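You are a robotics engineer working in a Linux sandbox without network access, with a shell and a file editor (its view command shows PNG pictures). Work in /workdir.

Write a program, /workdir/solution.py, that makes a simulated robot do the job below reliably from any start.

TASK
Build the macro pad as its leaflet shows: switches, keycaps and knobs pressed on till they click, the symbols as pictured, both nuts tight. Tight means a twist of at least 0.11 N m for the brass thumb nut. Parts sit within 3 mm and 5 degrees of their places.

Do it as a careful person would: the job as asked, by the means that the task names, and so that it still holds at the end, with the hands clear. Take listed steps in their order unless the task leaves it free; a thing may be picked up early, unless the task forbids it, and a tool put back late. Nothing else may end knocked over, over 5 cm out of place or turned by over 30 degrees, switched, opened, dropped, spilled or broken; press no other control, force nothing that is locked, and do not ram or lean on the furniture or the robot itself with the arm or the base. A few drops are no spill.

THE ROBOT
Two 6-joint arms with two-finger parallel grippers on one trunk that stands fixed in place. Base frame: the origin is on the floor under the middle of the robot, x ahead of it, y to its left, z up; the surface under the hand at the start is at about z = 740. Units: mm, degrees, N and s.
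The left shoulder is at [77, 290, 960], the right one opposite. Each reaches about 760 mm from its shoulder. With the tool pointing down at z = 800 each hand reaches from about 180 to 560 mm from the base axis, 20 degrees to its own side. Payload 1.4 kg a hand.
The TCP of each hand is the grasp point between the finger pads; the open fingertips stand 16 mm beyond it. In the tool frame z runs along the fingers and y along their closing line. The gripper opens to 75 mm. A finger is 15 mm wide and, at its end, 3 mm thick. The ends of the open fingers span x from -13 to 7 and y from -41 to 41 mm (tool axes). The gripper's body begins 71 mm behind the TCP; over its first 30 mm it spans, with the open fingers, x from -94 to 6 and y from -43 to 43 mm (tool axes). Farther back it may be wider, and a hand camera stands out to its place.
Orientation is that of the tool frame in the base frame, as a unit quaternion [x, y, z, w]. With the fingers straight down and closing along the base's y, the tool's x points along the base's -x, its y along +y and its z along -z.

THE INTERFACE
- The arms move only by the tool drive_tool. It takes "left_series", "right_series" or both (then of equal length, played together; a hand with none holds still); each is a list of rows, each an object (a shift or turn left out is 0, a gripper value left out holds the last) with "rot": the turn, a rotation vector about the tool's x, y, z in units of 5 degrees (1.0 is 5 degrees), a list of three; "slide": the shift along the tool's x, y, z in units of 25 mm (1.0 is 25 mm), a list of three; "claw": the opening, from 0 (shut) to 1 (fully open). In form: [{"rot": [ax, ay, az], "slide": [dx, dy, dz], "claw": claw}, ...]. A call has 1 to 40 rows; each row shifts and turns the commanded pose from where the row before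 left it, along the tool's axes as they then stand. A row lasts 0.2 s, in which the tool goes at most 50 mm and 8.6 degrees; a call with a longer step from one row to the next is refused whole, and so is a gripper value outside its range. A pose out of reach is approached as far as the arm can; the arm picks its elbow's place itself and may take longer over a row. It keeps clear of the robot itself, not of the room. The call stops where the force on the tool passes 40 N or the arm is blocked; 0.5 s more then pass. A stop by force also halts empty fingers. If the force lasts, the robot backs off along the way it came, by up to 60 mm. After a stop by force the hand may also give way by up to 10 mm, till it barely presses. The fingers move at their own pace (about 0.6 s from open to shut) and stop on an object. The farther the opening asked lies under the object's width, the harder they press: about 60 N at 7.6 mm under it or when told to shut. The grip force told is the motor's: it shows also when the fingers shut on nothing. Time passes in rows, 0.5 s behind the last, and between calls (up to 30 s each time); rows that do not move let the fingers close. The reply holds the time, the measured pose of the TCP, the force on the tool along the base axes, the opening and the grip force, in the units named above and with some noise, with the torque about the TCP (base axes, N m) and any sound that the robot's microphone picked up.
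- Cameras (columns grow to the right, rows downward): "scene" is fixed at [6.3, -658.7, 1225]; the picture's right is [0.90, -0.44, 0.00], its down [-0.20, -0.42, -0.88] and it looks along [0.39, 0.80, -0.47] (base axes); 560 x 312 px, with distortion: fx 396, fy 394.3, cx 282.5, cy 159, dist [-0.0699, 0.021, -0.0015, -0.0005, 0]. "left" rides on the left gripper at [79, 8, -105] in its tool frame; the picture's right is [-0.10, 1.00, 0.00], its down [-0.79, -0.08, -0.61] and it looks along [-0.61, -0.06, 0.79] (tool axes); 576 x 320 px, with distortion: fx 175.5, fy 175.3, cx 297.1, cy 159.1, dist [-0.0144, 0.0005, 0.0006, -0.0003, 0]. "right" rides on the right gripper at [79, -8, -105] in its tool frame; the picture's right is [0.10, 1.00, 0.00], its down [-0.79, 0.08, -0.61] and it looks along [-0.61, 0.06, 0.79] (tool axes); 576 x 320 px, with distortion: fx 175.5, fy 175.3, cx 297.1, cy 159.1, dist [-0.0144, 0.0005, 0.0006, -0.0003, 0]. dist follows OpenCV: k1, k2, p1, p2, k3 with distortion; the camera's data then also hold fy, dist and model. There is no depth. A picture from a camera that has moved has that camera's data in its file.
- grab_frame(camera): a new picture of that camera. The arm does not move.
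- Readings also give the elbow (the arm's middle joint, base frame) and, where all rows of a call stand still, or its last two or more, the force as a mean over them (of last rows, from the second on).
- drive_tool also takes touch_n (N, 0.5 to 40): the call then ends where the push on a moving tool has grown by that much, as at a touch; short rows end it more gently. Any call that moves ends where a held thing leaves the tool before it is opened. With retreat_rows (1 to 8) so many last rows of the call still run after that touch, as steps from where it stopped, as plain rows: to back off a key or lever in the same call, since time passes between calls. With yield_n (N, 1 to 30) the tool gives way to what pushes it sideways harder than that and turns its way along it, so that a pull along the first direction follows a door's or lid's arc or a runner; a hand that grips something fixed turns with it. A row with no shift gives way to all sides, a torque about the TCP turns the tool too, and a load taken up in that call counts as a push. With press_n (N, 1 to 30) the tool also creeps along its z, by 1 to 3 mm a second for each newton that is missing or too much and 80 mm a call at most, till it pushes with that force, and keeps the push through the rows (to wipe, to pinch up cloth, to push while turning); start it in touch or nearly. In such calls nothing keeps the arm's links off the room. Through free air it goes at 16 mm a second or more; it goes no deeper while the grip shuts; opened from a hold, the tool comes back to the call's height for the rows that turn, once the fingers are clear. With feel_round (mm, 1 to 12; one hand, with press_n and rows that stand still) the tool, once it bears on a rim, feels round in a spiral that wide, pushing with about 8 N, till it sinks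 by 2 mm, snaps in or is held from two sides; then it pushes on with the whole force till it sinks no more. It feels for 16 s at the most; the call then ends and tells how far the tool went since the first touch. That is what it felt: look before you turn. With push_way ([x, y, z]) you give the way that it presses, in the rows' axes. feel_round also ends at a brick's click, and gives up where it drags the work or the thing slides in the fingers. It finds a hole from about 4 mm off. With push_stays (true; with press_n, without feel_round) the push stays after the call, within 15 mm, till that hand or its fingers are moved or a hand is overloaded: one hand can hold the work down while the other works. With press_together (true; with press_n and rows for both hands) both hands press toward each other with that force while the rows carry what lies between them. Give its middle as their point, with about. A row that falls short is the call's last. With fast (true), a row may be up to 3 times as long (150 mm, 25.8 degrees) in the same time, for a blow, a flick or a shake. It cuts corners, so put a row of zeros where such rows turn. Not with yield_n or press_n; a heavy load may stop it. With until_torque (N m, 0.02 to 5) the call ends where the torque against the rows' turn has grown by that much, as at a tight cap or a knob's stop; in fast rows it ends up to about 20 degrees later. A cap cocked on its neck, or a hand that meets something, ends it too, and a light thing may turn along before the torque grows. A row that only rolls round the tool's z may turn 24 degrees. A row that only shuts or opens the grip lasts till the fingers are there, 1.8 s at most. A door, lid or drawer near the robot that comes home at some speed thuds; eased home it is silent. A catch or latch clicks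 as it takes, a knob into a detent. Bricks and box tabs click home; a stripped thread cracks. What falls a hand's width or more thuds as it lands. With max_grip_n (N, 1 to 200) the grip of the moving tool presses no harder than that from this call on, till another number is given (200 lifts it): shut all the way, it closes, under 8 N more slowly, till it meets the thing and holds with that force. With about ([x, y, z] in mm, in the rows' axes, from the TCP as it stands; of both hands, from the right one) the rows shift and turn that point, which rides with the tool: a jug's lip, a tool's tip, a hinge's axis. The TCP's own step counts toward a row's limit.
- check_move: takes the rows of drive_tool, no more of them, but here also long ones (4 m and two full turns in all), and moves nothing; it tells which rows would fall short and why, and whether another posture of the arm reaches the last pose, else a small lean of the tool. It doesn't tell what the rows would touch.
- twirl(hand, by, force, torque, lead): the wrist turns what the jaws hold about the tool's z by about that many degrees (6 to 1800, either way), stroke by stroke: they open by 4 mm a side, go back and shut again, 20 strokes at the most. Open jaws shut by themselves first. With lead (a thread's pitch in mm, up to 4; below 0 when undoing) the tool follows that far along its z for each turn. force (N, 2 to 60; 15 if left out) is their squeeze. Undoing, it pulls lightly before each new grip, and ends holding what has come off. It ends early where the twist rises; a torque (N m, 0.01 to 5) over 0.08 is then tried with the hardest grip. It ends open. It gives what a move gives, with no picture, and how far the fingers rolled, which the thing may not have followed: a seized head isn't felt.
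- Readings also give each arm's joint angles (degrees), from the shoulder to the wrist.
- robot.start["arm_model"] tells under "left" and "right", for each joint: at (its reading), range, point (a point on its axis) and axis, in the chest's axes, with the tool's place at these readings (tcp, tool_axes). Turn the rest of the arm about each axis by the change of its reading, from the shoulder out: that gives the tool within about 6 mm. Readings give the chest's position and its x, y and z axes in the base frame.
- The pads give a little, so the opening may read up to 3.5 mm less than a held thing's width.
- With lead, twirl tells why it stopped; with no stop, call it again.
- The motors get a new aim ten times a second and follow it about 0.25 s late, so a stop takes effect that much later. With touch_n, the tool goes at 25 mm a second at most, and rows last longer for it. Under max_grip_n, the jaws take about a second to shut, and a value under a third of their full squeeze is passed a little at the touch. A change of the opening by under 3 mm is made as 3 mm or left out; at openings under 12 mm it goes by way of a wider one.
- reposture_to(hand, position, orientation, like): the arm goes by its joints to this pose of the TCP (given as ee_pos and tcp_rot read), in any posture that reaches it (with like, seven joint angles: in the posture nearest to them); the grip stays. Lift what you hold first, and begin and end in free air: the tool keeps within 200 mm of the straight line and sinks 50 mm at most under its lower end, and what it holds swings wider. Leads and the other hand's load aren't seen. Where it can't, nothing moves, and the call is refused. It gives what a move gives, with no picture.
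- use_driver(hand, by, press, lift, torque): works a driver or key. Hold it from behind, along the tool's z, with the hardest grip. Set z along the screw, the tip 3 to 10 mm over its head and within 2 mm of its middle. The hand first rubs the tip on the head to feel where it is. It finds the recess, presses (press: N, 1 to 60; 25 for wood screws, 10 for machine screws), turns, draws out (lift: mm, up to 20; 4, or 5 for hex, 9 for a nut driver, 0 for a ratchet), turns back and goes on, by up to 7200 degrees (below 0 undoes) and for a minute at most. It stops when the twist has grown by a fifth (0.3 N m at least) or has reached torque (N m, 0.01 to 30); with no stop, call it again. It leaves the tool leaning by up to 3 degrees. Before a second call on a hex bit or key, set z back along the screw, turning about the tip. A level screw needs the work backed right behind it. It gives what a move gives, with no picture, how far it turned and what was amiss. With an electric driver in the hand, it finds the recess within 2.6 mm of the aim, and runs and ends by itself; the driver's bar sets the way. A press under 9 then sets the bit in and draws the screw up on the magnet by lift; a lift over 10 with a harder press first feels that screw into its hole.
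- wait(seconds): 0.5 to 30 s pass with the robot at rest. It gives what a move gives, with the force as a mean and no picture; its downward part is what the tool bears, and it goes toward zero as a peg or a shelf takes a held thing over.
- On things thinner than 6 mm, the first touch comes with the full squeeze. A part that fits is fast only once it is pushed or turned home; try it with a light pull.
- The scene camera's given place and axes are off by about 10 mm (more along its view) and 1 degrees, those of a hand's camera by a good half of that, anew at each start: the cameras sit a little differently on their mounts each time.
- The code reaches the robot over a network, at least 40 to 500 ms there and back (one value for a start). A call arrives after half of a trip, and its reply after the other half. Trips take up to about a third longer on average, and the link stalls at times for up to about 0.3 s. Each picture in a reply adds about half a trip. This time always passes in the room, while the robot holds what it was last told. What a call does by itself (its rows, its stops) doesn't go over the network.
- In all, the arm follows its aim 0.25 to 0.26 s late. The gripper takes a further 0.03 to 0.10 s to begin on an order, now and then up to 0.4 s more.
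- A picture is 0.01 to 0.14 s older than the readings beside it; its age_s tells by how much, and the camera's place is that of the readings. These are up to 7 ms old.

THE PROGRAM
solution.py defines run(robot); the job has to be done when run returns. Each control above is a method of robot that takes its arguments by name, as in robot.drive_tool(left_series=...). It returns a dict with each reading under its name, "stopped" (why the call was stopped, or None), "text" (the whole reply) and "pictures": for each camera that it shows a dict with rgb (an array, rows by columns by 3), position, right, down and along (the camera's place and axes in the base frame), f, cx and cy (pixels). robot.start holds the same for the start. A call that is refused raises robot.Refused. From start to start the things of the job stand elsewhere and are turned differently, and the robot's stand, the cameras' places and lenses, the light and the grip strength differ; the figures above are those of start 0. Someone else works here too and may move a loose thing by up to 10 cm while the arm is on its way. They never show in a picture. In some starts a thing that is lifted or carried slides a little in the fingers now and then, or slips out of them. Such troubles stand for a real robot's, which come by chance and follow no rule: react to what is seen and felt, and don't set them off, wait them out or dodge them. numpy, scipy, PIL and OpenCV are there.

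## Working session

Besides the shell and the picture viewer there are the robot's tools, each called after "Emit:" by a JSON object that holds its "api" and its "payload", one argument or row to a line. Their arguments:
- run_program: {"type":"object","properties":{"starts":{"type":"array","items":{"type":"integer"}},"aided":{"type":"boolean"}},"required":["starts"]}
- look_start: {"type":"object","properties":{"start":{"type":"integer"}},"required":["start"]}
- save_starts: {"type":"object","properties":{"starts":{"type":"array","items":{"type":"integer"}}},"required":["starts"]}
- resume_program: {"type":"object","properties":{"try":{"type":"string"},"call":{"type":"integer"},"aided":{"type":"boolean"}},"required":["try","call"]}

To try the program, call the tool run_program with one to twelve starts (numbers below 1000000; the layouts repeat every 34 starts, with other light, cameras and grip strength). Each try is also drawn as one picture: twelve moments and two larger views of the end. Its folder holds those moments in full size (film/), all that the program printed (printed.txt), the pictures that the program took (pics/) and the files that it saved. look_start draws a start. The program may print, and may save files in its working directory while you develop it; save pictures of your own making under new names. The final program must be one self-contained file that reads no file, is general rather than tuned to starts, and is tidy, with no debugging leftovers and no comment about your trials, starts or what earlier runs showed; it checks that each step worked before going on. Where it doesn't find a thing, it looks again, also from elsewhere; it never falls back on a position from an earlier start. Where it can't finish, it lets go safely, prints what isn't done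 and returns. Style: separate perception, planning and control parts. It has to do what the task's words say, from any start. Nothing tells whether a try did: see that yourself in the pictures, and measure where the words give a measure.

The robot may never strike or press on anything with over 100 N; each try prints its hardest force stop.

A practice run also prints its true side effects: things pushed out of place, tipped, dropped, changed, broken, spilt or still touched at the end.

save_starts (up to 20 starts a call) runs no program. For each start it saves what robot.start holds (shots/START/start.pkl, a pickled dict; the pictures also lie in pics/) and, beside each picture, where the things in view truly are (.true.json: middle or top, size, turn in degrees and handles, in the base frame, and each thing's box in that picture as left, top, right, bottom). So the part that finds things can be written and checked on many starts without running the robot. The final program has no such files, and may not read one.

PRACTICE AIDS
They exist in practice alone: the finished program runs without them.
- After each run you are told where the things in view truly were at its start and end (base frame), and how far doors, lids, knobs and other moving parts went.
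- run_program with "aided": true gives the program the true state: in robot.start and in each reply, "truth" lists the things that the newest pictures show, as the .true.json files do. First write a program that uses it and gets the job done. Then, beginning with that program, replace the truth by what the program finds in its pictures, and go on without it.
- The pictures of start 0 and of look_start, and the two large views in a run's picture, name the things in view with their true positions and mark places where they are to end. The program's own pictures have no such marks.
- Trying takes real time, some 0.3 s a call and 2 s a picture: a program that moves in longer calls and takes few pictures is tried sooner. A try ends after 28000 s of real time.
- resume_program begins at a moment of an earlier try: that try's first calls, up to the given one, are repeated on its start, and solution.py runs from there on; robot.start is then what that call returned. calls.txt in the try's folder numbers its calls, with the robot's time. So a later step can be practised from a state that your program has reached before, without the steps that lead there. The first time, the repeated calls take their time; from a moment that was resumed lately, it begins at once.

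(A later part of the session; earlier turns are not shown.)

```bash
cd /workdir; cat src/c_tracking.py src/d_parts.py
```

```text
# =============================================================================
# Perception: pictures, and the poses of the large things from their edges
# =============================================================================
class Picture:
    """A hand camera's picture, with its lens and its pose in the world."""
    blur = 0.7

    def __init__(self, data):
        self.rgb = np.asarray(data["rgb"], np.float32)
        self.height, self.width = self.rgb.shape[:2]
        self.K = np.array([[data["f"], 0, data["cx"]], [0, data.get("fy", data["f"]), data["cy"]], [0, 0, 1]])
        self.dist = np.array(data.get("dist", np.zeros(5)), float)
        axes = np.array([data["right"], data["down"], data["along"]]).T
        self.reported = pose(Rotation.from_matrix(axes).as_matrix(), data["position"])
        self.pose = self.reported
        self.hidden = np.zeros((self.height, self.width), np.uint8)

    @property
    def eye(self):
        return self.pose[:3, 3]

    def local(self, points):
        return (np.asarray(points, float) - self.eye) @ self.pose[:3, :3]

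    def project(self, points):
        return self.project_local(self.local(points))

    def project_local(self, X):
        depth = np.maximum(X[..., 2], 1.0)
        x, y = X[..., 0] / depth, X[..., 1] / depth
        k1, k2, p1, p2 = self.dist[:4]
        r = np.minimum(x * x + y * y, 6.0)
        gain = 1 + k1 * r + k2 * r * r
        near = r < 6
        u = x * gain + near * (2 * p1 * x * y + p2 * (r + 2 * x * x))
        v = y * gain + near * (p1 * (r + 2 * y * y) + 2 * p2 * x * y)
        return np.stack([self.K[0, 0] * u + self.K[0, 2], self.K[1, 1] * v + self.K[1, 2]], -1)

    def rays(self, uv):
        xy = cv2.undistortPoints(np.array(uv, float).reshape(-1, 1, 2), self.K, self.dist).reshape(-1, 2)
        return np.c_[xy, np.ones(len(xy))] @ self.pose[:3, :3].T

    def on_level(self, uv, z):
        """Where the rays through these pixels meet the level z."""
        rays = self.rays(uv)
        return self.eye + rays * ((z - self.eye[2]) / np.minimum(rays[:, 2:], -1e-3))

    def sample(self, uv, image=None):
        uv = uv.astype(np.float32)
        return cv2.remap(self.rgb if image is None else image, uv[..., 0], uv[..., 1], cv2.INTER_LINEAR,
                         borderMode=cv2.BORDER_REPLICATE)

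    def outline(self, points):
        return cv2.convexHull(self.project(points).astype(np.float32))[:, 0]

    def hide(self, points, margin=1):
        """Marks the convex hull of the points as covered."""
        outline = [np.rint(np.clip(self.outline(points), -5000, 5000) * 8).astype(np.int32)]
        cv2.fillPoly(self.hidden, outline, 1, shift=3)
        cv2.polylines(self.hidden, outline, True, 1, 2 * margin, shift=3)

    def shows(self, uv):
        """Which pixels lie in the picture and off the robot's own hand."""
        uv = np.clip(uv, -9, 9999).astype(np.float32)
        flat = uv.reshape(-1, uv.shape[-2], 2)
        blocked = cv2.remap(self.hidden, flat[..., 0], flat[..., 1], cv2.INTER_NEAREST, borderValue=1)
        return blocked.reshape(uv.shape[:-1]) == 0


OUTLINE, CREASE, LINE = range(3)
WARM = np.array([1.0, 0.0, -1.0])
BRIGHT = np.array([1.0, 1.0, 1.0]) / 3
BLUISH = np.array([0.0, -0.5, 1.5])


def edge(a, b, face, other, contrast, kind=OUTLINE, spacing=4.0):
    """Samples along an edge between two faces, one to a row. `contrast` weighs the colours so that
    the step from outside to inside comes to about 1 or more, as a share of the brightness."""
    a, b = np.array(a, float), np.array(b, float)
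    count = max(2, round(np.linalg.norm(b - a) / spacing))
    points = a + np.outer((np.arange(count) + 0.5) / count, b - a)
    return np.c_[points, np.tile(np.r_[unit(b - a), face, other, contrast, kind], (count, 1))]


def rim(middle, half, z, face, contrast, kind=OUTLINE, hole=False, spacing=4.0, trim=0.0):
    """The four edges round a level rectangle, or round a rectangular hole."""
    rows = []
    for side in np.array([[1, 0, 0], [0, 1, 0], [-1, 0, 0], [0, -1, 0]], float):
        along = np.cross(UP, side)
        size = np.r_[half, 0]
        centre, reach = np.r_[middle, z] + side * size, along * (size - trim)
        rows.append(edge(centre - reach, centre + reach, face, -side if hole else side, contrast, kind, spacing))
    return np.vstack(rows)


def round_hole(y, radius, z, contrast):
    angles = np.linspace(0, 2 * np.pi, int(radius * 3) + 3, endpoint=False)
    out = np.c_[np.cos(angles), np.sin(angles), 0 * angles]
    same = np.ones((len(out), 1))
    return np.c_[out * radius + (0, y, z), np.cross(UP, out), same * UP, -out, same * contrast, same * CREASE]


def board_edges():
    rows = [rim((0, 0), MAT, 0, UP, -WARM / 0.25, CREASE, spacing=5)]
    for x in np.arange(-106, 100, 20.0):
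        rows.append(edge((x, -286, 0), (x, 274, 0), UP, (1, 0, 0), BRIGHT / 0.03, LINE, 10))
    for y in np.arange(-286, 280, 20.0):
        rows.append(edge((-106, y, 0), (94, y, 0), UP, (0, 1, 0), BRIGHT / 0.03, LINE, 10))
    for pad in PADS:
        rows += [rim(pad, (PAD_HALF, PAD_HALF), z, face, -BRIGHT / 0.4, trim=1)
                 for z, face in ((PAD_HEIGHT, UP), (0, -UP))]
    return np.vstack(rows)


def case_edges(open_sockets=range(5)):
    rows = [rim((0, 0), PLATE - 0.5, CASE_FEET - CASE_HEIGHT, -UP, -BRIGHT / 0.35, spacing=7),
            rim((0, 0), PLATE + (0.3, -0.1), -0.35, UP, -BRIGHT / 0.35, spacing=3)]
    rows += [rim((0, SOCKETS_Y[i]), (SOCKET_HALF + 0.1,) * 2, 0, UP, BLUISH / 0.4, CREASE, True, 3, 1)
             for i in open_sockets]
    return np.vstack(rows)


def frame_edges(loose=True):
    rows = [rim((0, 0), PLATE, FRAME_HEIGHT, UP, WARM / 0.5, spacing=3, trim=4),
            rim((0, 0), PLATE - 0.5, 0.4, -UP, WARM / 0.5, spacing=5, trim=4),
            rim((0, WINDOW_Y), WINDOW - 0.2, FRAME_HEIGHT, UP, WARM / 0.5, hole=True, spacing=3, trim=1)]
    if loose:
        rows += [round_hole(y, 3.0, FRAME_HEIGHT, WARM / 0.6) for y in STUDS_Y]
        rows += [round_hole(y, 6.2, FRAME_HEIGHT, WARM / 0.6) for y in SHAFTS_Y]
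    return np.vstack(rows)


def finger_edges(opening):
    rows, dark, front = [], -BRIGHT / 0.5, (1, 0, 0)
    for side in (-1, 1):
        outer = [(FINGER_FRONT, side * (opening / 2 + thick), z) for z, _, thick in FINGER]
        inner = [(FINGER_FRONT, side * opening / 2, z) for z, _, _ in FINGER]
        back = [(x, side * opening / 2, z) for z, x, _ in FINGER]
        inward = (0, -side, 0)
        rows += [edge(outer[0], outer[1], front, unit((0, side, 0.17)), dark, spacing=2),
                 edge(outer[1], outer[2], front, unit((0, side, 0.4)), dark, spacing=2)[:10],
                 edge(inner[0], inner[1], front, inward, dark, spacing=2),
                 edge(inner[0], back[0], inward, UP, dark, spacing=2)[1:],
                 edge(back[0], back[1], inward, (-0.8, 0, 0.6), dark, spacing=2)]
    return np.vstack(rows)


def corners(low, high):
    return np.array(np.meshgrid(*zip(low, high))).reshape(3, -1).T.astype(float)


def hand_hulls(opening):
    """The fingers and the palm as convex sets of points in the tool frame."""
    hulls = [corners(*PALM), corners((-52, -opening / 2 - 26, -80), (8, opening / 2 + 26, -58))]
    for side in (-1, 1):
        rings = [corners((x, side * opening / 2, z), (FINGER_FRONT, side * (opening / 2 + thick), z))
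                 for z, x, thick in FINGER]
        hulls += [np.vstack(pair) for pair in zip(rings, rings[1:])]
    return hulls


def box(T, low, high):
    """A box as its middle's pose and its half sizes."""
    low, high = np.array(low, float), np.array(high, float)
    return T @ pose(p=(low + high) / 2), (high - low) / 2


def frame_boxes():
    """The wooden frame as four boxes round its window."""
    (x, y), (a, b) = PLATE, WINDOW
    spans = [(-x, -y, -a, y), (a, -y, x, y), (-a, -y, a, WINDOW_Y - b), (-a, WINDOW_Y + b, a, y)]
    return [box(np.eye(4), (x0, y0, 0), (x1, y1, FRAME_HEIGHT)) for x0, y0, x1, y1 in spans]


def behind(eye, points, boxes):
    """Which points are hidden from the eye by one of the boxes."""
    hidden = np.zeros(len(points), bool)
    for T, half in boxes:
        start = (eye - T[:3, 3]) @ T[:3, :3]
        ray = (points - eye) @ T[:3, :3] + 1e-9
        a, b = (-half - start) / ray, (half - start) / ray
        enter, leave = np.minimum(a, b).max(1), np.maximum(a, b).min(1)
        hidden |= (enter < leave) & (leave > 0) & (enter < 1)
    return hidden


def spread(shift, turn_deg):
    """Covariance of a pose from its spread in mm and degrees (one value, or one for each axis)."""
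    return np.diag(np.r_[np.broadcast_to(shift, 3), np.radians(np.broadcast_to(turn_deg, 3))] ** 2 + 1e-12)


class Body:
    """A rigid thing that is followed by its edges; without a covariance it stands fixed."""

    def __init__(self, edges, T=np.eye(4), covariance=None, boxes=()):
        self.edges, self.pose, self.covariance, self.boxes = edges, T, covariance, boxes
        self.seen = self.found = 0

    def solids(self):
        return [(self.pose @ T, half) for T, half in self.boxes]


class EdgeFit:
    """Moves the camera and the free bodies till their edges lie on those of the picture."""
    STEP = 0.5

    def __init__(self, picture, covariance, bodies, screens=()):
        self.picture, self.bodies, self.screens = picture, bodies, list(screens)
        self.free = [picture] + [body for body in bodies if body.covariance is not None]
        self.first = [thing.pose for thing in self.free]
        self.prior = np.zeros((6 * len(self.free),) * 2)
        for i, block in enumerate([covariance] + [body.covariance for body in self.free[1:]]):
            self.prior[6 * i:6 * i + 6, 6 * i:6 * i + 6] = block
        self.root = np.linalg.cholesky(self.prior)
        self.x = np.zeros(len(self.prior))
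        self.covariance = self.prior

    def _set(self, x):
        self.x = x
        for thing, first, step in zip(self.free, self.first, (self.root @ x).reshape(-1, 6)):
            thing.pose = nudged(first, step)

    def _look(self, reach, lines):
        """For every visible sample: how the picture answers along its normal, and its Jacobian."""
        picture = self.picture
        owner = np.concatenate([np.full(len(body.edges), i) for i, body in enumerate(self.bodies)])
        rows = np.vstack([np.c_[apply(body.pose, body.edges[:, :3]),
                                (body.edges[:, 3:12].reshape(-1, 3) @ body.pose[:3, :3].T).reshape(-1, 9),
                                body.edges[:, 12:]] for body in self.bodies])
        X, kind = rows[:, :3], rows[:, 15]
        view = unit(picture.eye - X)
        front, other = (view * rows[:, 6:9]).sum(1), (view * rows[:, 9:12]).sum(1)
        local = picture.local(X)
        keep = np.where(kind == OUTLINE, front * other < 0, front > 0.15) & (local[:, 2] > 20)
        keep &= (kind != LINE) | (lines & (front * picture.K[0, 0] > 0.45 * local[:, 2]))
        keep[keep] = picture.shows(picture.project_local(local[keep])[None])[0] if keep.any() else []
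        outward = np.where(kind[:, None] == OUTLINE, rows[:, 6:9] + rows[:, 9:12], rows[:, 9:12])
        boxes = self.screens + [solid for body in self.bodies for solid in body.solids()]
        keep[keep] = ~behind(picture.eye, X[keep] + 0.8 * outward[keep] + 0.2 * view[keep], boxes)
        rows, X, kind, local, owner, outward = (a[keep] for a in (rows, X, kind, local, owner, outward))
        if not len(rows):
            return None

        uv = picture.project_local(local)
        tangent = unit(picture.project(X + 0.5 * rows[:, 3:6]) - uv)
        normal = tangent[:, ::-1] * (1, -1)
        normal *= np.sign(((picture.project(X + outward) - uv) * normal).sum(1))[:, None]
        offsets = np.arange(-reach - 2, reach + 2.1, self.STEP)
        path = uv[:, None] + normal[:, None] * offsets[:, None]
        width = np.where(kind == LINE, 2.5, 1.0)[:, None, None] * tangent[:, None]
        colours = sum(picture.sample(path + k * width) for k in (-1, -0.5, 0, 0.5, 1)) / 5
        value = np.einsum("ijk,ik->ij", colours, rows[:, 12:15])
        light = colours.mean(2)
        light = (light[:, :-8] + light[:, 8:]) / 2 + 10
        step = value[:, 2:-6] - value[:, 6:-2]
        ridge = value[:, 4:-4] - (value[:, :-8] + value[:, 8:]) / 2
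        answer = np.where(kind[:, None] == LINE, ridge, step)
        clear = picture.shows(path)
        answer *= clear[:, :-8] & clear[:, 8:]

        pull = np.c_[normal, -(normal * local[:, :2]).sum(1) / local[:, 2]] * picture.K[0, 0] / local[:, 2:]
        pull = pull @ picture.pose[:3, :3].T
        J = np.zeros((len(X), len(self.x)))
        J[:, :6] = -np.c_[pull, np.cross(X - picture.eye, pull)]
        for i, body in enumerate(self.free[1:], 1):
            own = owner == self.bodies.index(body)
            J[own, 6 * i:6 * i + 6] = np.c_[pull, np.cross(X - body.pose[:3, 3], pull)][own]
        return offsets[4:-4], answer, answer / light, J @ self.root, kind, owner

    def search(self, reach):
        """Finds the best match within the priors, from far off, by ever narrower random trials."""
        seen = self._look(reach, False)
        if seen is None:
            return
        offsets, _, strength, J, _, _ = seen
        strength, J = strength[::2], J[::2]
        score = np.clip(strength - 0.2, 0, 0.8).astype(np.float32)
        random = np.random.default_rng(0)
        mean, root = self.x, 1.3 * np.eye(len(self.x))
        for blur in reach / self.STEP * 0.3 * 0.72 ** np.arange(7):
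            width = 2 * int(blur) + 1
            soft = cv2.blur(cv2.dilate(score, np.ones((1, width))), (width, 1), borderType=cv2.BORDER_CONSTANT)
            trials = mean + random.standard_normal((500, len(mean))) @ root.T
            index = np.rint(((trials - self.x) @ J.T - offsets[0]) / self.STEP).astype(int)
            total = soft[np.arange(len(J)), np.clip(index, 0, len(offsets) - 1)].sum(1) - 0.5 * (trials ** 2).sum(1)
            best = trials[np.argsort(-total)[:40]]
            mean = best.mean(0)
            root = np.linalg.cholesky(0.75 * np.cov(best.T) + 0.25 * root @ root.T)
        self._set(mean)

    def refine(self, reach, lines=False):
        """Robust least squares on the nearest edges."""
        seen = self._look(reach, lines)
        if seen is None:
            return
        offsets, answer, strength, J, kind, owner = seen
        peak = (answer[:, 1:-1] >= answer[:, :-2]) & (answer[:, 1:-1] > answer[:, 2:])
        peak &= (answer[:, :-2] > 0) & (answer[:, 2:] > 0) & (strength[:, 1:-1] > 0.35)
        merit = peak * np.minimum(strength[:, 1:-1], 1.5) * np.exp(-0.5 * (offsets[1:-1] / (0.7 * reach)) ** 2)
        at, each = merit.argmax(1) + 1, np.arange(len(J))
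        left, top, right = (answer[each, at + k] for k in (-1, 0, 1))
        miss = offsets[at] + self.STEP * 0.5 * (left - right) / np.minimum(left - 2 * top + right, -1e-6)
        trust = peak.any(1) * np.minimum(strength[each, at], 1) / np.where(kind == LINE, 0.9, 0.7) ** 2
        step = np.zeros(len(self.x))
        for scale in np.geomspace(max(reach / 2, 0.4), max(reach / 6, 0.4), 5):
            weight = trust / (1 + ((miss - J @ step) / scale) ** 2) ** 2
            normal = (J.T * weight) @ J + np.eye(len(step))
            step = np.linalg.solve(normal, (J.T * weight) @ miss - self.x)
        self.covariance = self.root @ np.linalg.solve(normal, self.root.T)
        good = (trust > 0) & (np.abs(miss - J @ step) < 0.8)
        for i, body in enumerate(self.bodies):
            own = (owner == i) & (kind != LINE)
            body.seen, body.found = own.sum(), (own & good).sum()
        self._set(self.x + step)

    def run(self, reach):
        while reach > 5:
            self.search(reach)
            reach /= 2.5
        for reach, lines in ((4, False), (2.5, False), (2, True), (1.5, True)):
            self.refine(reach, lines)
        return self

    def block(self, thing):
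        i = 6 * self.free.index(thing)
        return self.covariance[i:i + 6, i:i + 6]

    def share_found(self):
        return sum(body.found for body in self.bodies) / (sum(body.seen for body in self.bodies) + 10)


# =============================================================================
# Perception: the small parts, by drawing them and comparing with the pictures
# =============================================================================
def mat_colour(picture):
    """The mat's colour in this picture, by which all other colours are measured."""
    spots = np.array([(x, y, 0) for x in (-105, -100, -12, 98, 106) for y in range(-280, 281, 10)]
                     + [(x, y, 0) for x in range(-80, 81, 20) for y in (-280, -180, -150, 150, 180, 280)], float)
    uv = picture.project(spots)
    clear = picture.shows(uv[None])[0] & (picture.local(spots)[:, 2] > 30)
    return np.median(picture.sample(uv[None, clear])[0], 0) if clear.sum() > 10 else np.full(3, picture.rgb.mean())


def shades(colours, reference):
    """Colours against a reference, as redness, blueness and brightness."""
    red, green, blue = np.moveaxis(np.log((colours + 6) / (reference + 6)), -1, 0)
    return np.stack([red - green, blue - green, (red + green + blue) / 3], -1)


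def oddness(pictures, kind, middle):
    """How badly the colour round this point suits a kind of part, in squared deviations."""
    core = middle + np.array(np.meshgrid(*[(-4, -2, 0, 2, 4)] * 2, (-3, 0, 3))).reshape(3, -1).T
    seen = np.vstack([shades(p.sample(p.project(core)[None])[0], mat_colour(p)) for p in pictures])
    mean, deviation = LOOKS[kind.name]
    return (((np.median(seen, 0) - mean) / deviation) ** 2).sum()


def smoothing(count, sigma):
    weights = np.exp(-0.5 * ((np.arange(count)[:, None] - np.arange(count)) / sigma) ** 2)
    return (weights / weights.sum(1, keepdims=True)).astype(np.float32)


class Patch:
    """The piece of a picture round a part. Each face of the part may take a colour of its own, near that of
    its material; slow changes of brightness, such as shadows, count little."""
    FINE, NOISE, FIRM, KEEP = 3, 0.07, 0.001, 0.15

    def __init__(self, picture, middle, radius=17.0):
        self.picture, self.middle = picture, np.array(middle, float)
        ball = picture.project(middle + radius * np.vstack([np.eye(3), -np.eye(3), unit(corners([-1] * 3, [1] * 3))]))
        self.low = np.floor(ball.min(0))
        self.size = tuple(np.clip(np.ceil(ball.max(0)) - self.low + 1, 8, 80).astype(int)[::-1])
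        height, width = self.size
        self.uv = self.low + np.stack(np.meshgrid(np.arange(width), np.arange(height)), -1)
        self.valid = picture.shows(self.uv).astype(np.float32)
        self.pixel = (np.arange(height * self.FINE)[:, None] // self.FINE * width
                      + np.arange(width * self.FINE) // self.FINE).ravel()
        self.blur, self.wide = ([smoothing(n, sigma) for n in self.size] for sigma in (picture.blur, 2.0))
        self.norm = (1 - self.KEEP) / (self.wide[0] @ self.valid @ self.wide[1].T + 1e-6)
        self.light = mat_colour(picture).astype(np.float32)
        self.seen = self._detail(self._cut(np.zeros((1, 2)))[0])

    def _cut(self, shifts):
        """The patch at each of these shifts: shifts by colours by rows by columns."""
        uv = (self.uv + shifts[:, None, None]).reshape(-1, self.size[1], 2)
        return np.moveaxis((self.picture.sample(uv) / self.light).reshape(len(shifts), *self.size, 3), -1, 1)

    def _detail(self, layers):
        layers = layers * self.valid
        layers = layers - self.wide[0] @ layers @ self.wide[1].T * self.norm * self.valid
        return layers.reshape(*layers.shape[:-2], -1)

    def _labels(self, kind, T):
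        eye = (self.picture.eye - T[:3, 3]) @ T[:3, :3]
        faces = np.flatnonzero(((eye - kind.middles) * kind.normals).sum(1) > 0)
        uv = (self.picture.project(apply(T, kind.points)) - self.low + 0.5) * self.FINE - 0.5
        uv = np.rint(np.clip(uv, -999, 999) * 16).astype(np.int32)
        labels = np.zeros(np.multiply(self.size, self.FINE), np.uint8)
        for i in faces[np.argsort(-np.abs(kind.middles[faces, 2] - eye[2]))]:
            cv2.fillConvexPoly(labels, uv[kind.spans[i]], kind.labels[i], shift=4)
        return labels

    def _layers(self, kind, T):
        """The labels in view, the detail that each adds to the picture and how firm its colour is."""
        labels = self._labels(kind, T).ravel()
        used = np.flatnonzero(np.bincount(labels))
        index = np.zeros(used[-1] + 1, int)
        index[used] = np.arange(len(used))
        cover = np.bincount(index[labels] * self.valid.size + self.pixel, minlength=len(used) * self.valid.size)
        cover = cover.astype(np.float32).reshape(-1, *self.size) / self.FINE ** 2
        firm = kind.firmness[used] * (self.FIRM * ((cover * self.valid).sum((1, 2)) + 2))[:, None, None]
        return used, self._detail(self.blur[0] @ cover @ self.blur[1].T), firm

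    @staticmethod
    def _normal(weighted, layers, firm):
        normal = np.einsum("ij,kl->ikjl", weighted @ layers.T, np.eye(3))
        each = np.arange(len(layers))
        normal[each, :, each, :] += firm
        return normal.reshape(3 * len(layers), -1)

    def scanner(self, places):
        """A function that tells, for a part at each of these places, how much of the detail it explains."""
        stack = self._detail(self._cut(self.picture.project(places) - self.picture.project(self.middle)))
        energy = (stack ** 2).sum((1, 2)).mean()
        plain = (stack @ self._detail(self.valid)) ** 2 / (self._detail(self.valid) ** 2).sum()

        def scan(kind, R):
            used, layers, firm = self._layers(kind, pose(R, self.middle + kind.depth(R) * UP - 8 * UP))
            pull = np.einsum("ikl,il->ik", firm, kind.colours[used])
            match = (stack.reshape(-1, layers.shape[1]) @ layers.T).reshape(len(places), 3, -1)
            match = (match.transpose(0, 2, 1) + pull).reshape(len(places), -1)
            explained = (match.T * np.linalg.solve(self._normal(layers, layers, firm), match.T)).sum(0)
            return (explained - (pull * kind.colours[used]).sum() - plain.sum(1)) / np.sqrt(energy)

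        return scan

    def explain(self, kind, T):
        """The best colours for the part in this pose; returns what that gains over no part at all."""
        used, layers, firm = self._layers(kind, T)
        pull, weight = np.einsum("ikl,il->ik", firm, kind.colours[used]), np.ones(self.valid.size, np.float32)
        for _ in range(2):
            weighted = layers * weight
            colours = np.linalg.solve(self._normal(weighted, layers, firm), (weighted @ self.seen.T + pull).ravel())
            colours = colours.reshape(-1, 3)
            rest = self.seen - colours.T.astype(np.float32) @ layers
            weight = 1 / (1 + (rest ** 2).sum(0) / self.NOISE ** 2)
        odd = colours - kind.colours[used]
        palette = kind.colours.astype(np.float32)
        palette[used] = colours
        cost = np.einsum("ik,ikl,il", odd, firm, odd) / self.NOISE ** 2 - np.log(weight).sum()
        return self.plain() - cost, (palette, layers, rest, weight)

    def plain(self):
        flat = self._detail(self.valid)
        rest = self.seen - np.outer(self.seen @ flat / (flat @ flat + 1e-6), flat)
        return np.log1p((rest ** 2).sum(0) / self.NOISE ** 2).sum()

    def draw(self, kind, T, palette):
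        image = cv2.resize(palette.take(self._labels(kind, T), 0), self.size[::-1], interpolation=cv2.INTER_AREA)
        return self.blur[0] @ np.moveaxis(image, -1, 0) @ self.blur[1].T

    def slope(self, kind, pairs, state):
        """Normal equations for steps from the first toward the second pose of each pair."""
        palette, layers, rest, weight = state
        J = self._detail(np.array([self.draw(kind, b, palette) - self.draw(kind, a, palette) for a, b in pairs])) / 2
        weighted = layers * weight
        J = J - J @ weighted.T @ np.linalg.inv(weighted @ layers.T + 3 * np.eye(len(layers), dtype=np.float32)) @ layers
        pull = (J * weight).reshape(len(J), -1) / self.NOISE ** 2
        return pull @ J.reshape(len(J), -1).T, pull @ rest.ravel()


def fit_part(patches, kind, T, moves, limits, rounds=5):
    """Refines a part's pose by the nudges `moves`, each about as often as its limit says at the most.
    Returns what the part explains of the patches, and the pose."""
    def judge(x):
        found = [patch.explain(kind, nudged(T, x @ moves)) for patch in patches]
        return sum(gain for gain, _ in found) - ((x / limits) ** 2).sum(), x, [state for _, state in found]

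    gain, x, states = judge(np.zeros(len(moves)))
    for _ in range(rounds):
        pairs = [(nudged(T, x @ moves - move), nudged(T, x @ moves + move)) for move in moves]
        normal, pull = np.diag(0.2 + 1.0 / limits ** 2), -x / limits ** 2
        for patch, state in zip(patches, states):
            more = patch.slope(kind, pairs, state)
            normal, pull = normal + more[0], pull + more[1]
        step = np.linalg.solve(normal, pull)
        trials = (judge(x + stride * step) for stride in (2.5, 1))
        better = next((trial for trial in trials if trial[0] > gain), None)
        if better is None:
            break
        gain, x, states = better
    return gain, nudged(T, x @ moves)


def freedoms(kind, T, tipping=True, slack=(4.0, 4.0, 1.0), slack_deg=8.0):
    """The nudges (0.4 mm or 2.5 degrees) that a part standing or lying about may take, and their limits."""
    axes = list(T[:3, :2].T) * bool(tipping) + [T[:3, 2]] * bool(kind.period)
    moves = [np.r_[0.4 * axis, 0, 0, 0] for axis in np.eye(3)] + [np.r_[0, 0, 0, np.radians(2.5) * a] for a in axes]
    return np.array(moves), np.r_[np.divide(slack, 0.4), [slack_deg / 2.5] * len(axes)]


def resting(kind, R, xy, floor=ground):
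    return pose(R, np.r_[xy[:2], floor(xy) + kind.depth(R)])


def scan_kinds(pictures, kinds, xy, reach, floor):
    """For every kind and attitude the best place round xy: (score, kind, pose), the best first."""
    steps = np.arange(-reach, reach + 0.1, 1.5)
    places = np.array([(xy[0] + x, xy[1] + y, 8) for x in steps for y in steps if np.hypot(x, y) < reach + 1])
    places[:, 2] += floor(places)
    middle = np.r_[xy[:2], floor(xy) + 8]
    scanners = [Patch(picture, middle).scanner(places) for picture in pictures]
    found = []
    for kind in kinds:
        for R in kind.attitudes():
            scores = sum(scan(kind, R) for scan in scanners)
            found.append((scores.max(), kind, resting(kind, R, places[scores.argmax()], floor)))
    return sorted(found, key=lambda entry: -entry[0])


def same_way(kind, A, B):
    """Whether two poses of a part differ too little to be told apart by a rough search."""
    turned = wrap(yaw_of(inverse(A) @ B), kind.period) if kind.period and tilt_of(A) < 1 else 0
    return A[:3, 2] @ B[:3, 2] > 0.85 and abs(turned) < 40


def likely_kinds(pictures, kinds, middle):
    """The kinds whose colour is seen at or near this point."""
    near = middle + np.array([(0, 0, 0), (4, 0, 0), (-4, 0, 0), (0, 4, 0), (0, -4, 0)])
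    odd = np.array([min(oddness(pictures, kind, point) for point in near) for kind in kinds])
    return [kind for kind, value in zip(kinds, odd) if value < odd.min() + 22]


def recognise(pictures, kinds, xy, reach=9.0, floor=ground):
    """What lies round xy, and how: (merit for each picture, kind, pose), the best first."""
    kinds = likely_kinds(pictures, kinds, np.r_[xy[:2], floor(xy) + 8])
    rough = []
    for rank, (_, kind, T) in enumerate(scan_kinds(pictures, kinds, xy, reach, floor)):
        rivals = [U for other, U in rough if other is kind]
        first = not any((tilt_of(U) < 1) == (tilt_of(T) < 1) for U in rivals)
        if not any(same_way(kind, T, U) for U in rivals) and (len(rough) < 4 or first and rank < 60):
            rough.append((kind, T))
    patches = [Patch(picture, rough[0][1][:3, 3], 19) for picture in pictures]

    def judge(kind, T, rounds):
        tipped = 1 < tilt_of(T) < 179
        gain, T = fit_part(patches, kind, T, *freedoms(kind, T, tipped, (4.0, 4.0, 3.0 if tipped else 1.0)), rounds)
        return gain / len(patches) - 6 * min(oddness(pictures, kind, T[:3, 3]), 40) - 8 * (tilt_of(T) > 1), kind, T

    found = sorted((judge(kind, T, 2) for kind, T in rough), key=lambda entry: -entry[0])
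    found = [judge(kind, T, 4) if merit > 0.7 * found[0][0] else (merit, kind, T) for merit, kind, T in found]
    return sorted(found, key=lambda entry: -entry[0])


def symbol_votes(picture, kind, T):
    """How well a keycap's symbol suits the picture at each quarter turn."""
    patch = Patch(picture, T[:3, 3])
    return np.array([patch.explain(kind, T @ pose(rot_z(90 * quarter)))[0] for quarter in range(4)])
```

```bash
cd /workdir; cat src/e_estimation.py src/f_survey.py
```

```text
# =============================================================================
# Perception: where a hand truly is
# =============================================================================
class HandModel:
    """Maps joint readings to the true pose of the camera and the tool in the world. A Kalman filter
    learns the errors of the stand, the wrist and the joints from the pictures."""
    STAND, WRIST, OFFSET, GAIN, LEAD, LOCAL = (slice(i, i + 6) for i in range(0, 36, 6))
    MIDDLE = np.radians([15, 40, 80, 60, 90, 0])
    LOCAL_SPREAD = np.radians([0.15, 0.15, 0.2, 0.25, 0.2, 0.3])

    def __init__(self, kinematics, picture):
        self.kinematics = kinematics
        self.given_mount = inverse(kinematics.tool) @ picture.reported
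        self.mount, self.mount_covariance = self.given_mount, spread((5, 5, 6), 0.5)
        self.stand = np.eye(4)
        self.x = np.zeros(36)
        self.x[self.LEAD] = (-0.4, 0, 0, 0, 0, 0)
        self.P = np.diag(np.r_[np.diag(spread((8, 8, 3), 0.4)), np.diag(spread(5, 2)),
                               np.radians([1, 1, 1.5, 2, 2, 2]) ** 2, np.full(6, 0.015 ** 2),
                               np.full(6, 0.25 ** 2), self.LOCAL_SPREAD ** 2])

    def _base(self):
        return nudged(self.stand, self.x[self.STAND])

    def _camera_on_wrist(self):
        return nudged(np.eye(4), self.x[self.WRIST]) @ self.given_mount

    def _shift(self, lead):
        return self.x[self.OFFSET] + self.x[self.LOCAL] + self.x[self.LEAD] * np.clip(lead, -0.012, 0.012)

    def _true_joints(self, q, lead):
        return q + self._shift(lead) + self.x[self.GAIN] * (q - self.MIDDLE)

    def camera(self, q, lead):
        return self._base() @ self.kinematics.forward(self._true_joints(q, lead)) @ self._camera_on_wrist()

    def tool(self, q, lead=0.0):
        return self.camera(q, lead) @ inverse(self.mount)

    def joints(self, T, lead=0.0):
        """The readings at which the tool has the pose T, or each pose of a stack."""
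        q = self.kinematics.solve(inverse(self._base()) @ T @ self.mount @ inverse(self._camera_on_wrist()))
        return self.MIDDLE + (q - self._shift(lead) - self.MIDDLE) / (1 + self.x[self.GAIN])

    def jacobian(self, q, lead, point):
        """How a point that rides with the hand moves, in the world, with each joint."""
        base = self._base()
        T, J = self.kinematics.jacobian(self._true_joints(q, lead))
        R = np.kron(np.eye(2), base[:3, :3])
        return carry(point - apply(base, T[:3, 3])) @ R @ J

    def predict(self, q, lead):
        """The camera's pose, its covariance and its derivative by the filter's state."""
        camera, base = self.camera(q, lead), self._base()
        eye = camera[:3, 3]
        wrist = base @ self.kinematics.forward(self._true_joints(q, lead))
        J = self.jacobian(q, lead, eye)
        H = np.hstack([carry(eye - base[:3, 3]), carry(eye - wrist[:3, 3]) @ np.kron(np.eye(2), wrist[:3, :3]),
                       J, J * (q - self.MIDDLE), J * np.clip(lead, -0.012, 0.012), J])
        return camera, H @ self.P @ H.T, H

    def moved(self, step):
        """What was learned of the last posture fades with the way that the joints go."""
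        keep = np.ones(36)
        keep[self.LOCAL] = np.exp(-0.02 - np.linalg.norm(step) / 1.5 - np.abs(step))
        self.x = self.x * keep
        self.P = self.P * np.outer(keep, keep)
        self.P[self.LOCAL, self.LOCAL] += np.diag((1 - keep[self.LOCAL] ** 2) * self.LOCAL_SPREAD ** 2)

    def doubt_stand(self, shift, turn_deg):
        """The board, and with it the world frame, may have moved."""
        H = carry(self._base()[:3, 3])
        self.P[self.STAND, self.STAND] += H @ spread((shift, shift, 0), (0, 0, turn_deg)) @ H.T

    def learn(self, H, step, before, after):
        """Takes in a fit that moved the camera by `step` and narrowed its covariance."""
        information = np.linalg.inv(after) - np.linalg.inv(before)
        gain = self.P @ H.T @ np.linalg.inv(np.eye(6) + information @ (H @ self.P @ H.T + spread(0.1, 0.03)))
        self.x = self.x + gain @ np.linalg.solve(after, step)
        self.P = self.P - gain @ information @ H @ self.P
        self.P = (self.P + self.P.T) / 2

    def fit_mount(self, picture, opening):
        """Refines the camera's place on the hand from the outline of the empty fingers."""
        picture.pose = self.mount
        wide = self.mount_covariance[2, 2] > 4
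        fit = EdgeFit(picture, self.mount_covariance, [Body(finger_edges(opening))]).run(14 if wide else 4)
        if fit.share_found() > 0.55:
            self.mount, self.mount_covariance = picture.pose, fit.block(picture) + spread(0.03, 0.001)
        return fit.share_found() > 0.55


# =============================================================================
# Perception: what lies on the table
# =============================================================================
class TopView:
    """A grid over the table on which pictures are laid, to find spots that differ from all round them."""
    CELL = 2.5

    def __init__(self, ground):
        x, y = np.arange(-280, 360, self.CELL), np.arange(-500, 501, self.CELL)
        xy = np.stack(np.meshgrid(x, y, indexing="ij"), -1)
        self.points = np.dstack([xy, ground(xy) + 7])
        self.on_board = (np.abs(xy) < BOARD).all(-1)
        self.by_board = ~self.on_board & (np.abs(xy) < BOARD + 70).all(-1)
        self.grain = np.where((np.abs(xy) < MAT - 8).all(-1)[..., None], (0.25, 0.1, 0.16), (0.45, 0.13, 0.22))
        self.weight, self.contrast, self.foreign = np.zeros((3, *xy.shape[:2]))

    def _visible(self, picture, uv, solids):
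        own = picture.hidden.copy()
        for T, half in solids:
            for piece in pieces(T, half):
                if picture.local(piece)[:, 2].min() > 10:
                    picture.hide(piece)
        visible, picture.hidden = picture.shows(uv), own
        return visible

    def add(self, picture, solids):
        """Lays in one picture; what the known solids cover in it is left out."""
        uv, ray = picture.project(self.points), picture.eye - self.points
        far = np.linalg.norm(ray, axis=-1)
        valid = (picture.local(self.points)[..., 2] > 50) & (far < 480) & (ray[..., 2] > 0.42 * far)
        valid &= self._visible(picture, uv, solids)
        red, green, blue = np.moveaxis(np.log(picture.sample(np.clip(uv, -9, 999)) + 12), -1, 0)
        colours = np.dstack([(red + green + blue) / 3, red - green - 0.45 * (red - blue), red - blue])
        usual = np.zeros(valid.shape, bool)
        for area in (self.on_board, self.by_board):
            if (valid & area).sum() > 200:
                odd = (colours - np.median(colours[valid & area], 0)) / (0.9, 0.13, 0.2)
                usual |= (np.linalg.norm(odd, axis=-1) < 1) & (self.on_board | (area is self.by_board))
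        contrast, sides = np.full(valid.shape, 3.0), np.zeros(valid.shape)
        for way in np.array([(1, 0), (-1, 0), (0, 1), (0, -1)]):
            gap = np.max([np.where(np.roll(valid, k * way, (0, 1)), np.linalg.norm(
                (colours - np.roll(colours, k * way, (0, 1))) / self.grain, axis=-1), -1) for k in (9, 14)], 0)
            contrast, sides = np.minimum(contrast, np.where(gap < 0, 3, gap)), sides + (gap >= 0)
        weight = valid * (sides >= 3) * (300 / far) ** 2 * ray[..., 2] / far
        self.weight += weight
        self.contrast += weight * contrast
        self.foreign += weight * ~usual

    def spots(self, least=0.6):
        """The places that stand out, the clearest first; wide areas that are neither mat nor wood are left out."""
        def disc(radius):
            return cv2.getStructuringElement(cv2.MORPH_ELLIPSE, (2 * round(radius / self.CELL) + 1,) * 2)

        foreign = ((self.foreign >= 0.5 * self.weight) & ~self.on_board).astype(np.uint8)
        foreign = cv2.erode(cv2.morphologyEx(foreign, cv2.MORPH_CLOSE, disc(5)), disc(28))
        score = cv2.GaussianBlur(self.contrast, (0, 0), 1.6) / (cv2.GaussianBlur(self.weight, (0, 0), 1.6) + 0.3)
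        self.score = score * (1 - cv2.dilate(foreign & (self.weight > 0), disc(45)))
        peaks = (score == cv2.dilate(score, disc(9))) & (self.score > least)
        order = np.argsort(-score[peaks])
        return list(zip(score[peaks][order], self.points[peaks][order]))


def pieces(T, half, longest=45.0):
    """The corners of a box, cut into pieces short enough for the lens to keep their edges straight."""
    cuts = [np.linspace(-size, size, int(size / longest) + 2) for size in half]
    return [apply(T, corners((cuts[0][i], cuts[1][j], cuts[2][k]), (cuts[0][i + 1], cuts[1][j + 1], cuts[2][k + 1])))
            for i, j, k in np.ndindex(*[len(cut) - 1 for cut in cuts])]


def find_slab(pictures, level, evidence, template, middle, yaws, reach):
    """Finds a large flat thing. `evidence` turns a picture's colours at this level into numbers, and `template`
    tells what they should be at points in the thing's own frame. Returns the pose that suits them best."""
    cell, size = 4.0, 85
    steps = np.arange(-size - round(reach / cell), size + round(reach / cell) + 1) * cell
    points = np.dstack([*np.meshgrid(middle[0] + steps, middle[1] + steps, indexing="ij"),
                        np.full((len(steps),) * 2, level)])
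    total = np.zeros(points.shape[:2], np.float32)
    for picture in pictures:
        uv = picture.project(points)
        valid = picture.shows(uv) & (picture.local(points)[..., 2] > 50)
        if valid.any():
            total[valid] += evidence(picture, picture.sample(np.clip(uv, -9, 999))[valid])
    local = np.dstack(np.meshgrid(*[np.arange(-size, size + 1) * cell] * 2, indexing="ij"))
    scores = np.array([cv2.matchTemplate(total, template(local @ rot_z(yaw)[:2, :2]).astype(np.float32), cv2.TM_CCORR)
                       for yaw in yaws])
    best, i, j = np.unravel_index(scores.argmax(), scores.shape)
    return pose(rot_z(yaws[best]), points[i + size, j + size])


def inside(points, half, middle=(0, 0)):
    return (np.abs(points[..., :2] - middle) < half).all(-1)


def find_board(pictures, table_z):
    """The board's pose in the base frame, roughly: a cool mat on warm wood, with the orange frame on it."""
    def warmth(picture, colours):
        value = np.log((colours[:, 0] + 6) / (colours[:, 2] + 6))
        return np.clip(value - np.quantile(value, 0.7), -0.45, 0.8) + 0.2

    def template(points):
        return (inside(points, BOARD + 36) - 2.0 * inside(points, MAT)) + 3 * inside(points, PLATE, (FRAME_X, 0))

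    T = find_slab(pictures, table_z + 8 - TABLE_Z, warmth, template, (440, 0), np.arange(-20, 21, 2.0), 220)
    return raised(T, -8)


def find_frame(pictures, last):
    """The wooden frame's pose from its colour, near the last one."""
    def orange(picture, colours):
        return np.clip(shades(colours, mat_colour(picture))[:, 0], 0.3, 0.6) - 0.35

    def template(points):
        return 2.0 * inside(points, PLATE) - inside(points, PLATE + 14) - 2 * inside(points, WINDOW, (0, WINDOW_Y))

    yaws = yaw_of(last) + np.arange(-180, 180, 3.0)
    return raised(find_slab(pictures, last[2, 3] + FRAME_HEIGHT, orange, template, last[:2, 3], yaws, 160), -FRAME_HEIGHT)


def find_case(pictures, last):
    """The bare case's pose from its darkness, near the last one."""
    def dark(picture, colours):
        return np.clip(-shades(colours, mat_colour(picture))[:, 2], 0.1, 0.5) - 0.2

    def template(points):
        return 2.0 * inside(points, PLATE) - inside(points, PLATE + 14)

    yaws = yaw_of(last) + np.arange(-60, 61, 2.0)
    return raised(find_slab(pictures, last[2, 3] - 6, dark, template, last[:2, 3], yaws, 120), 6)
```

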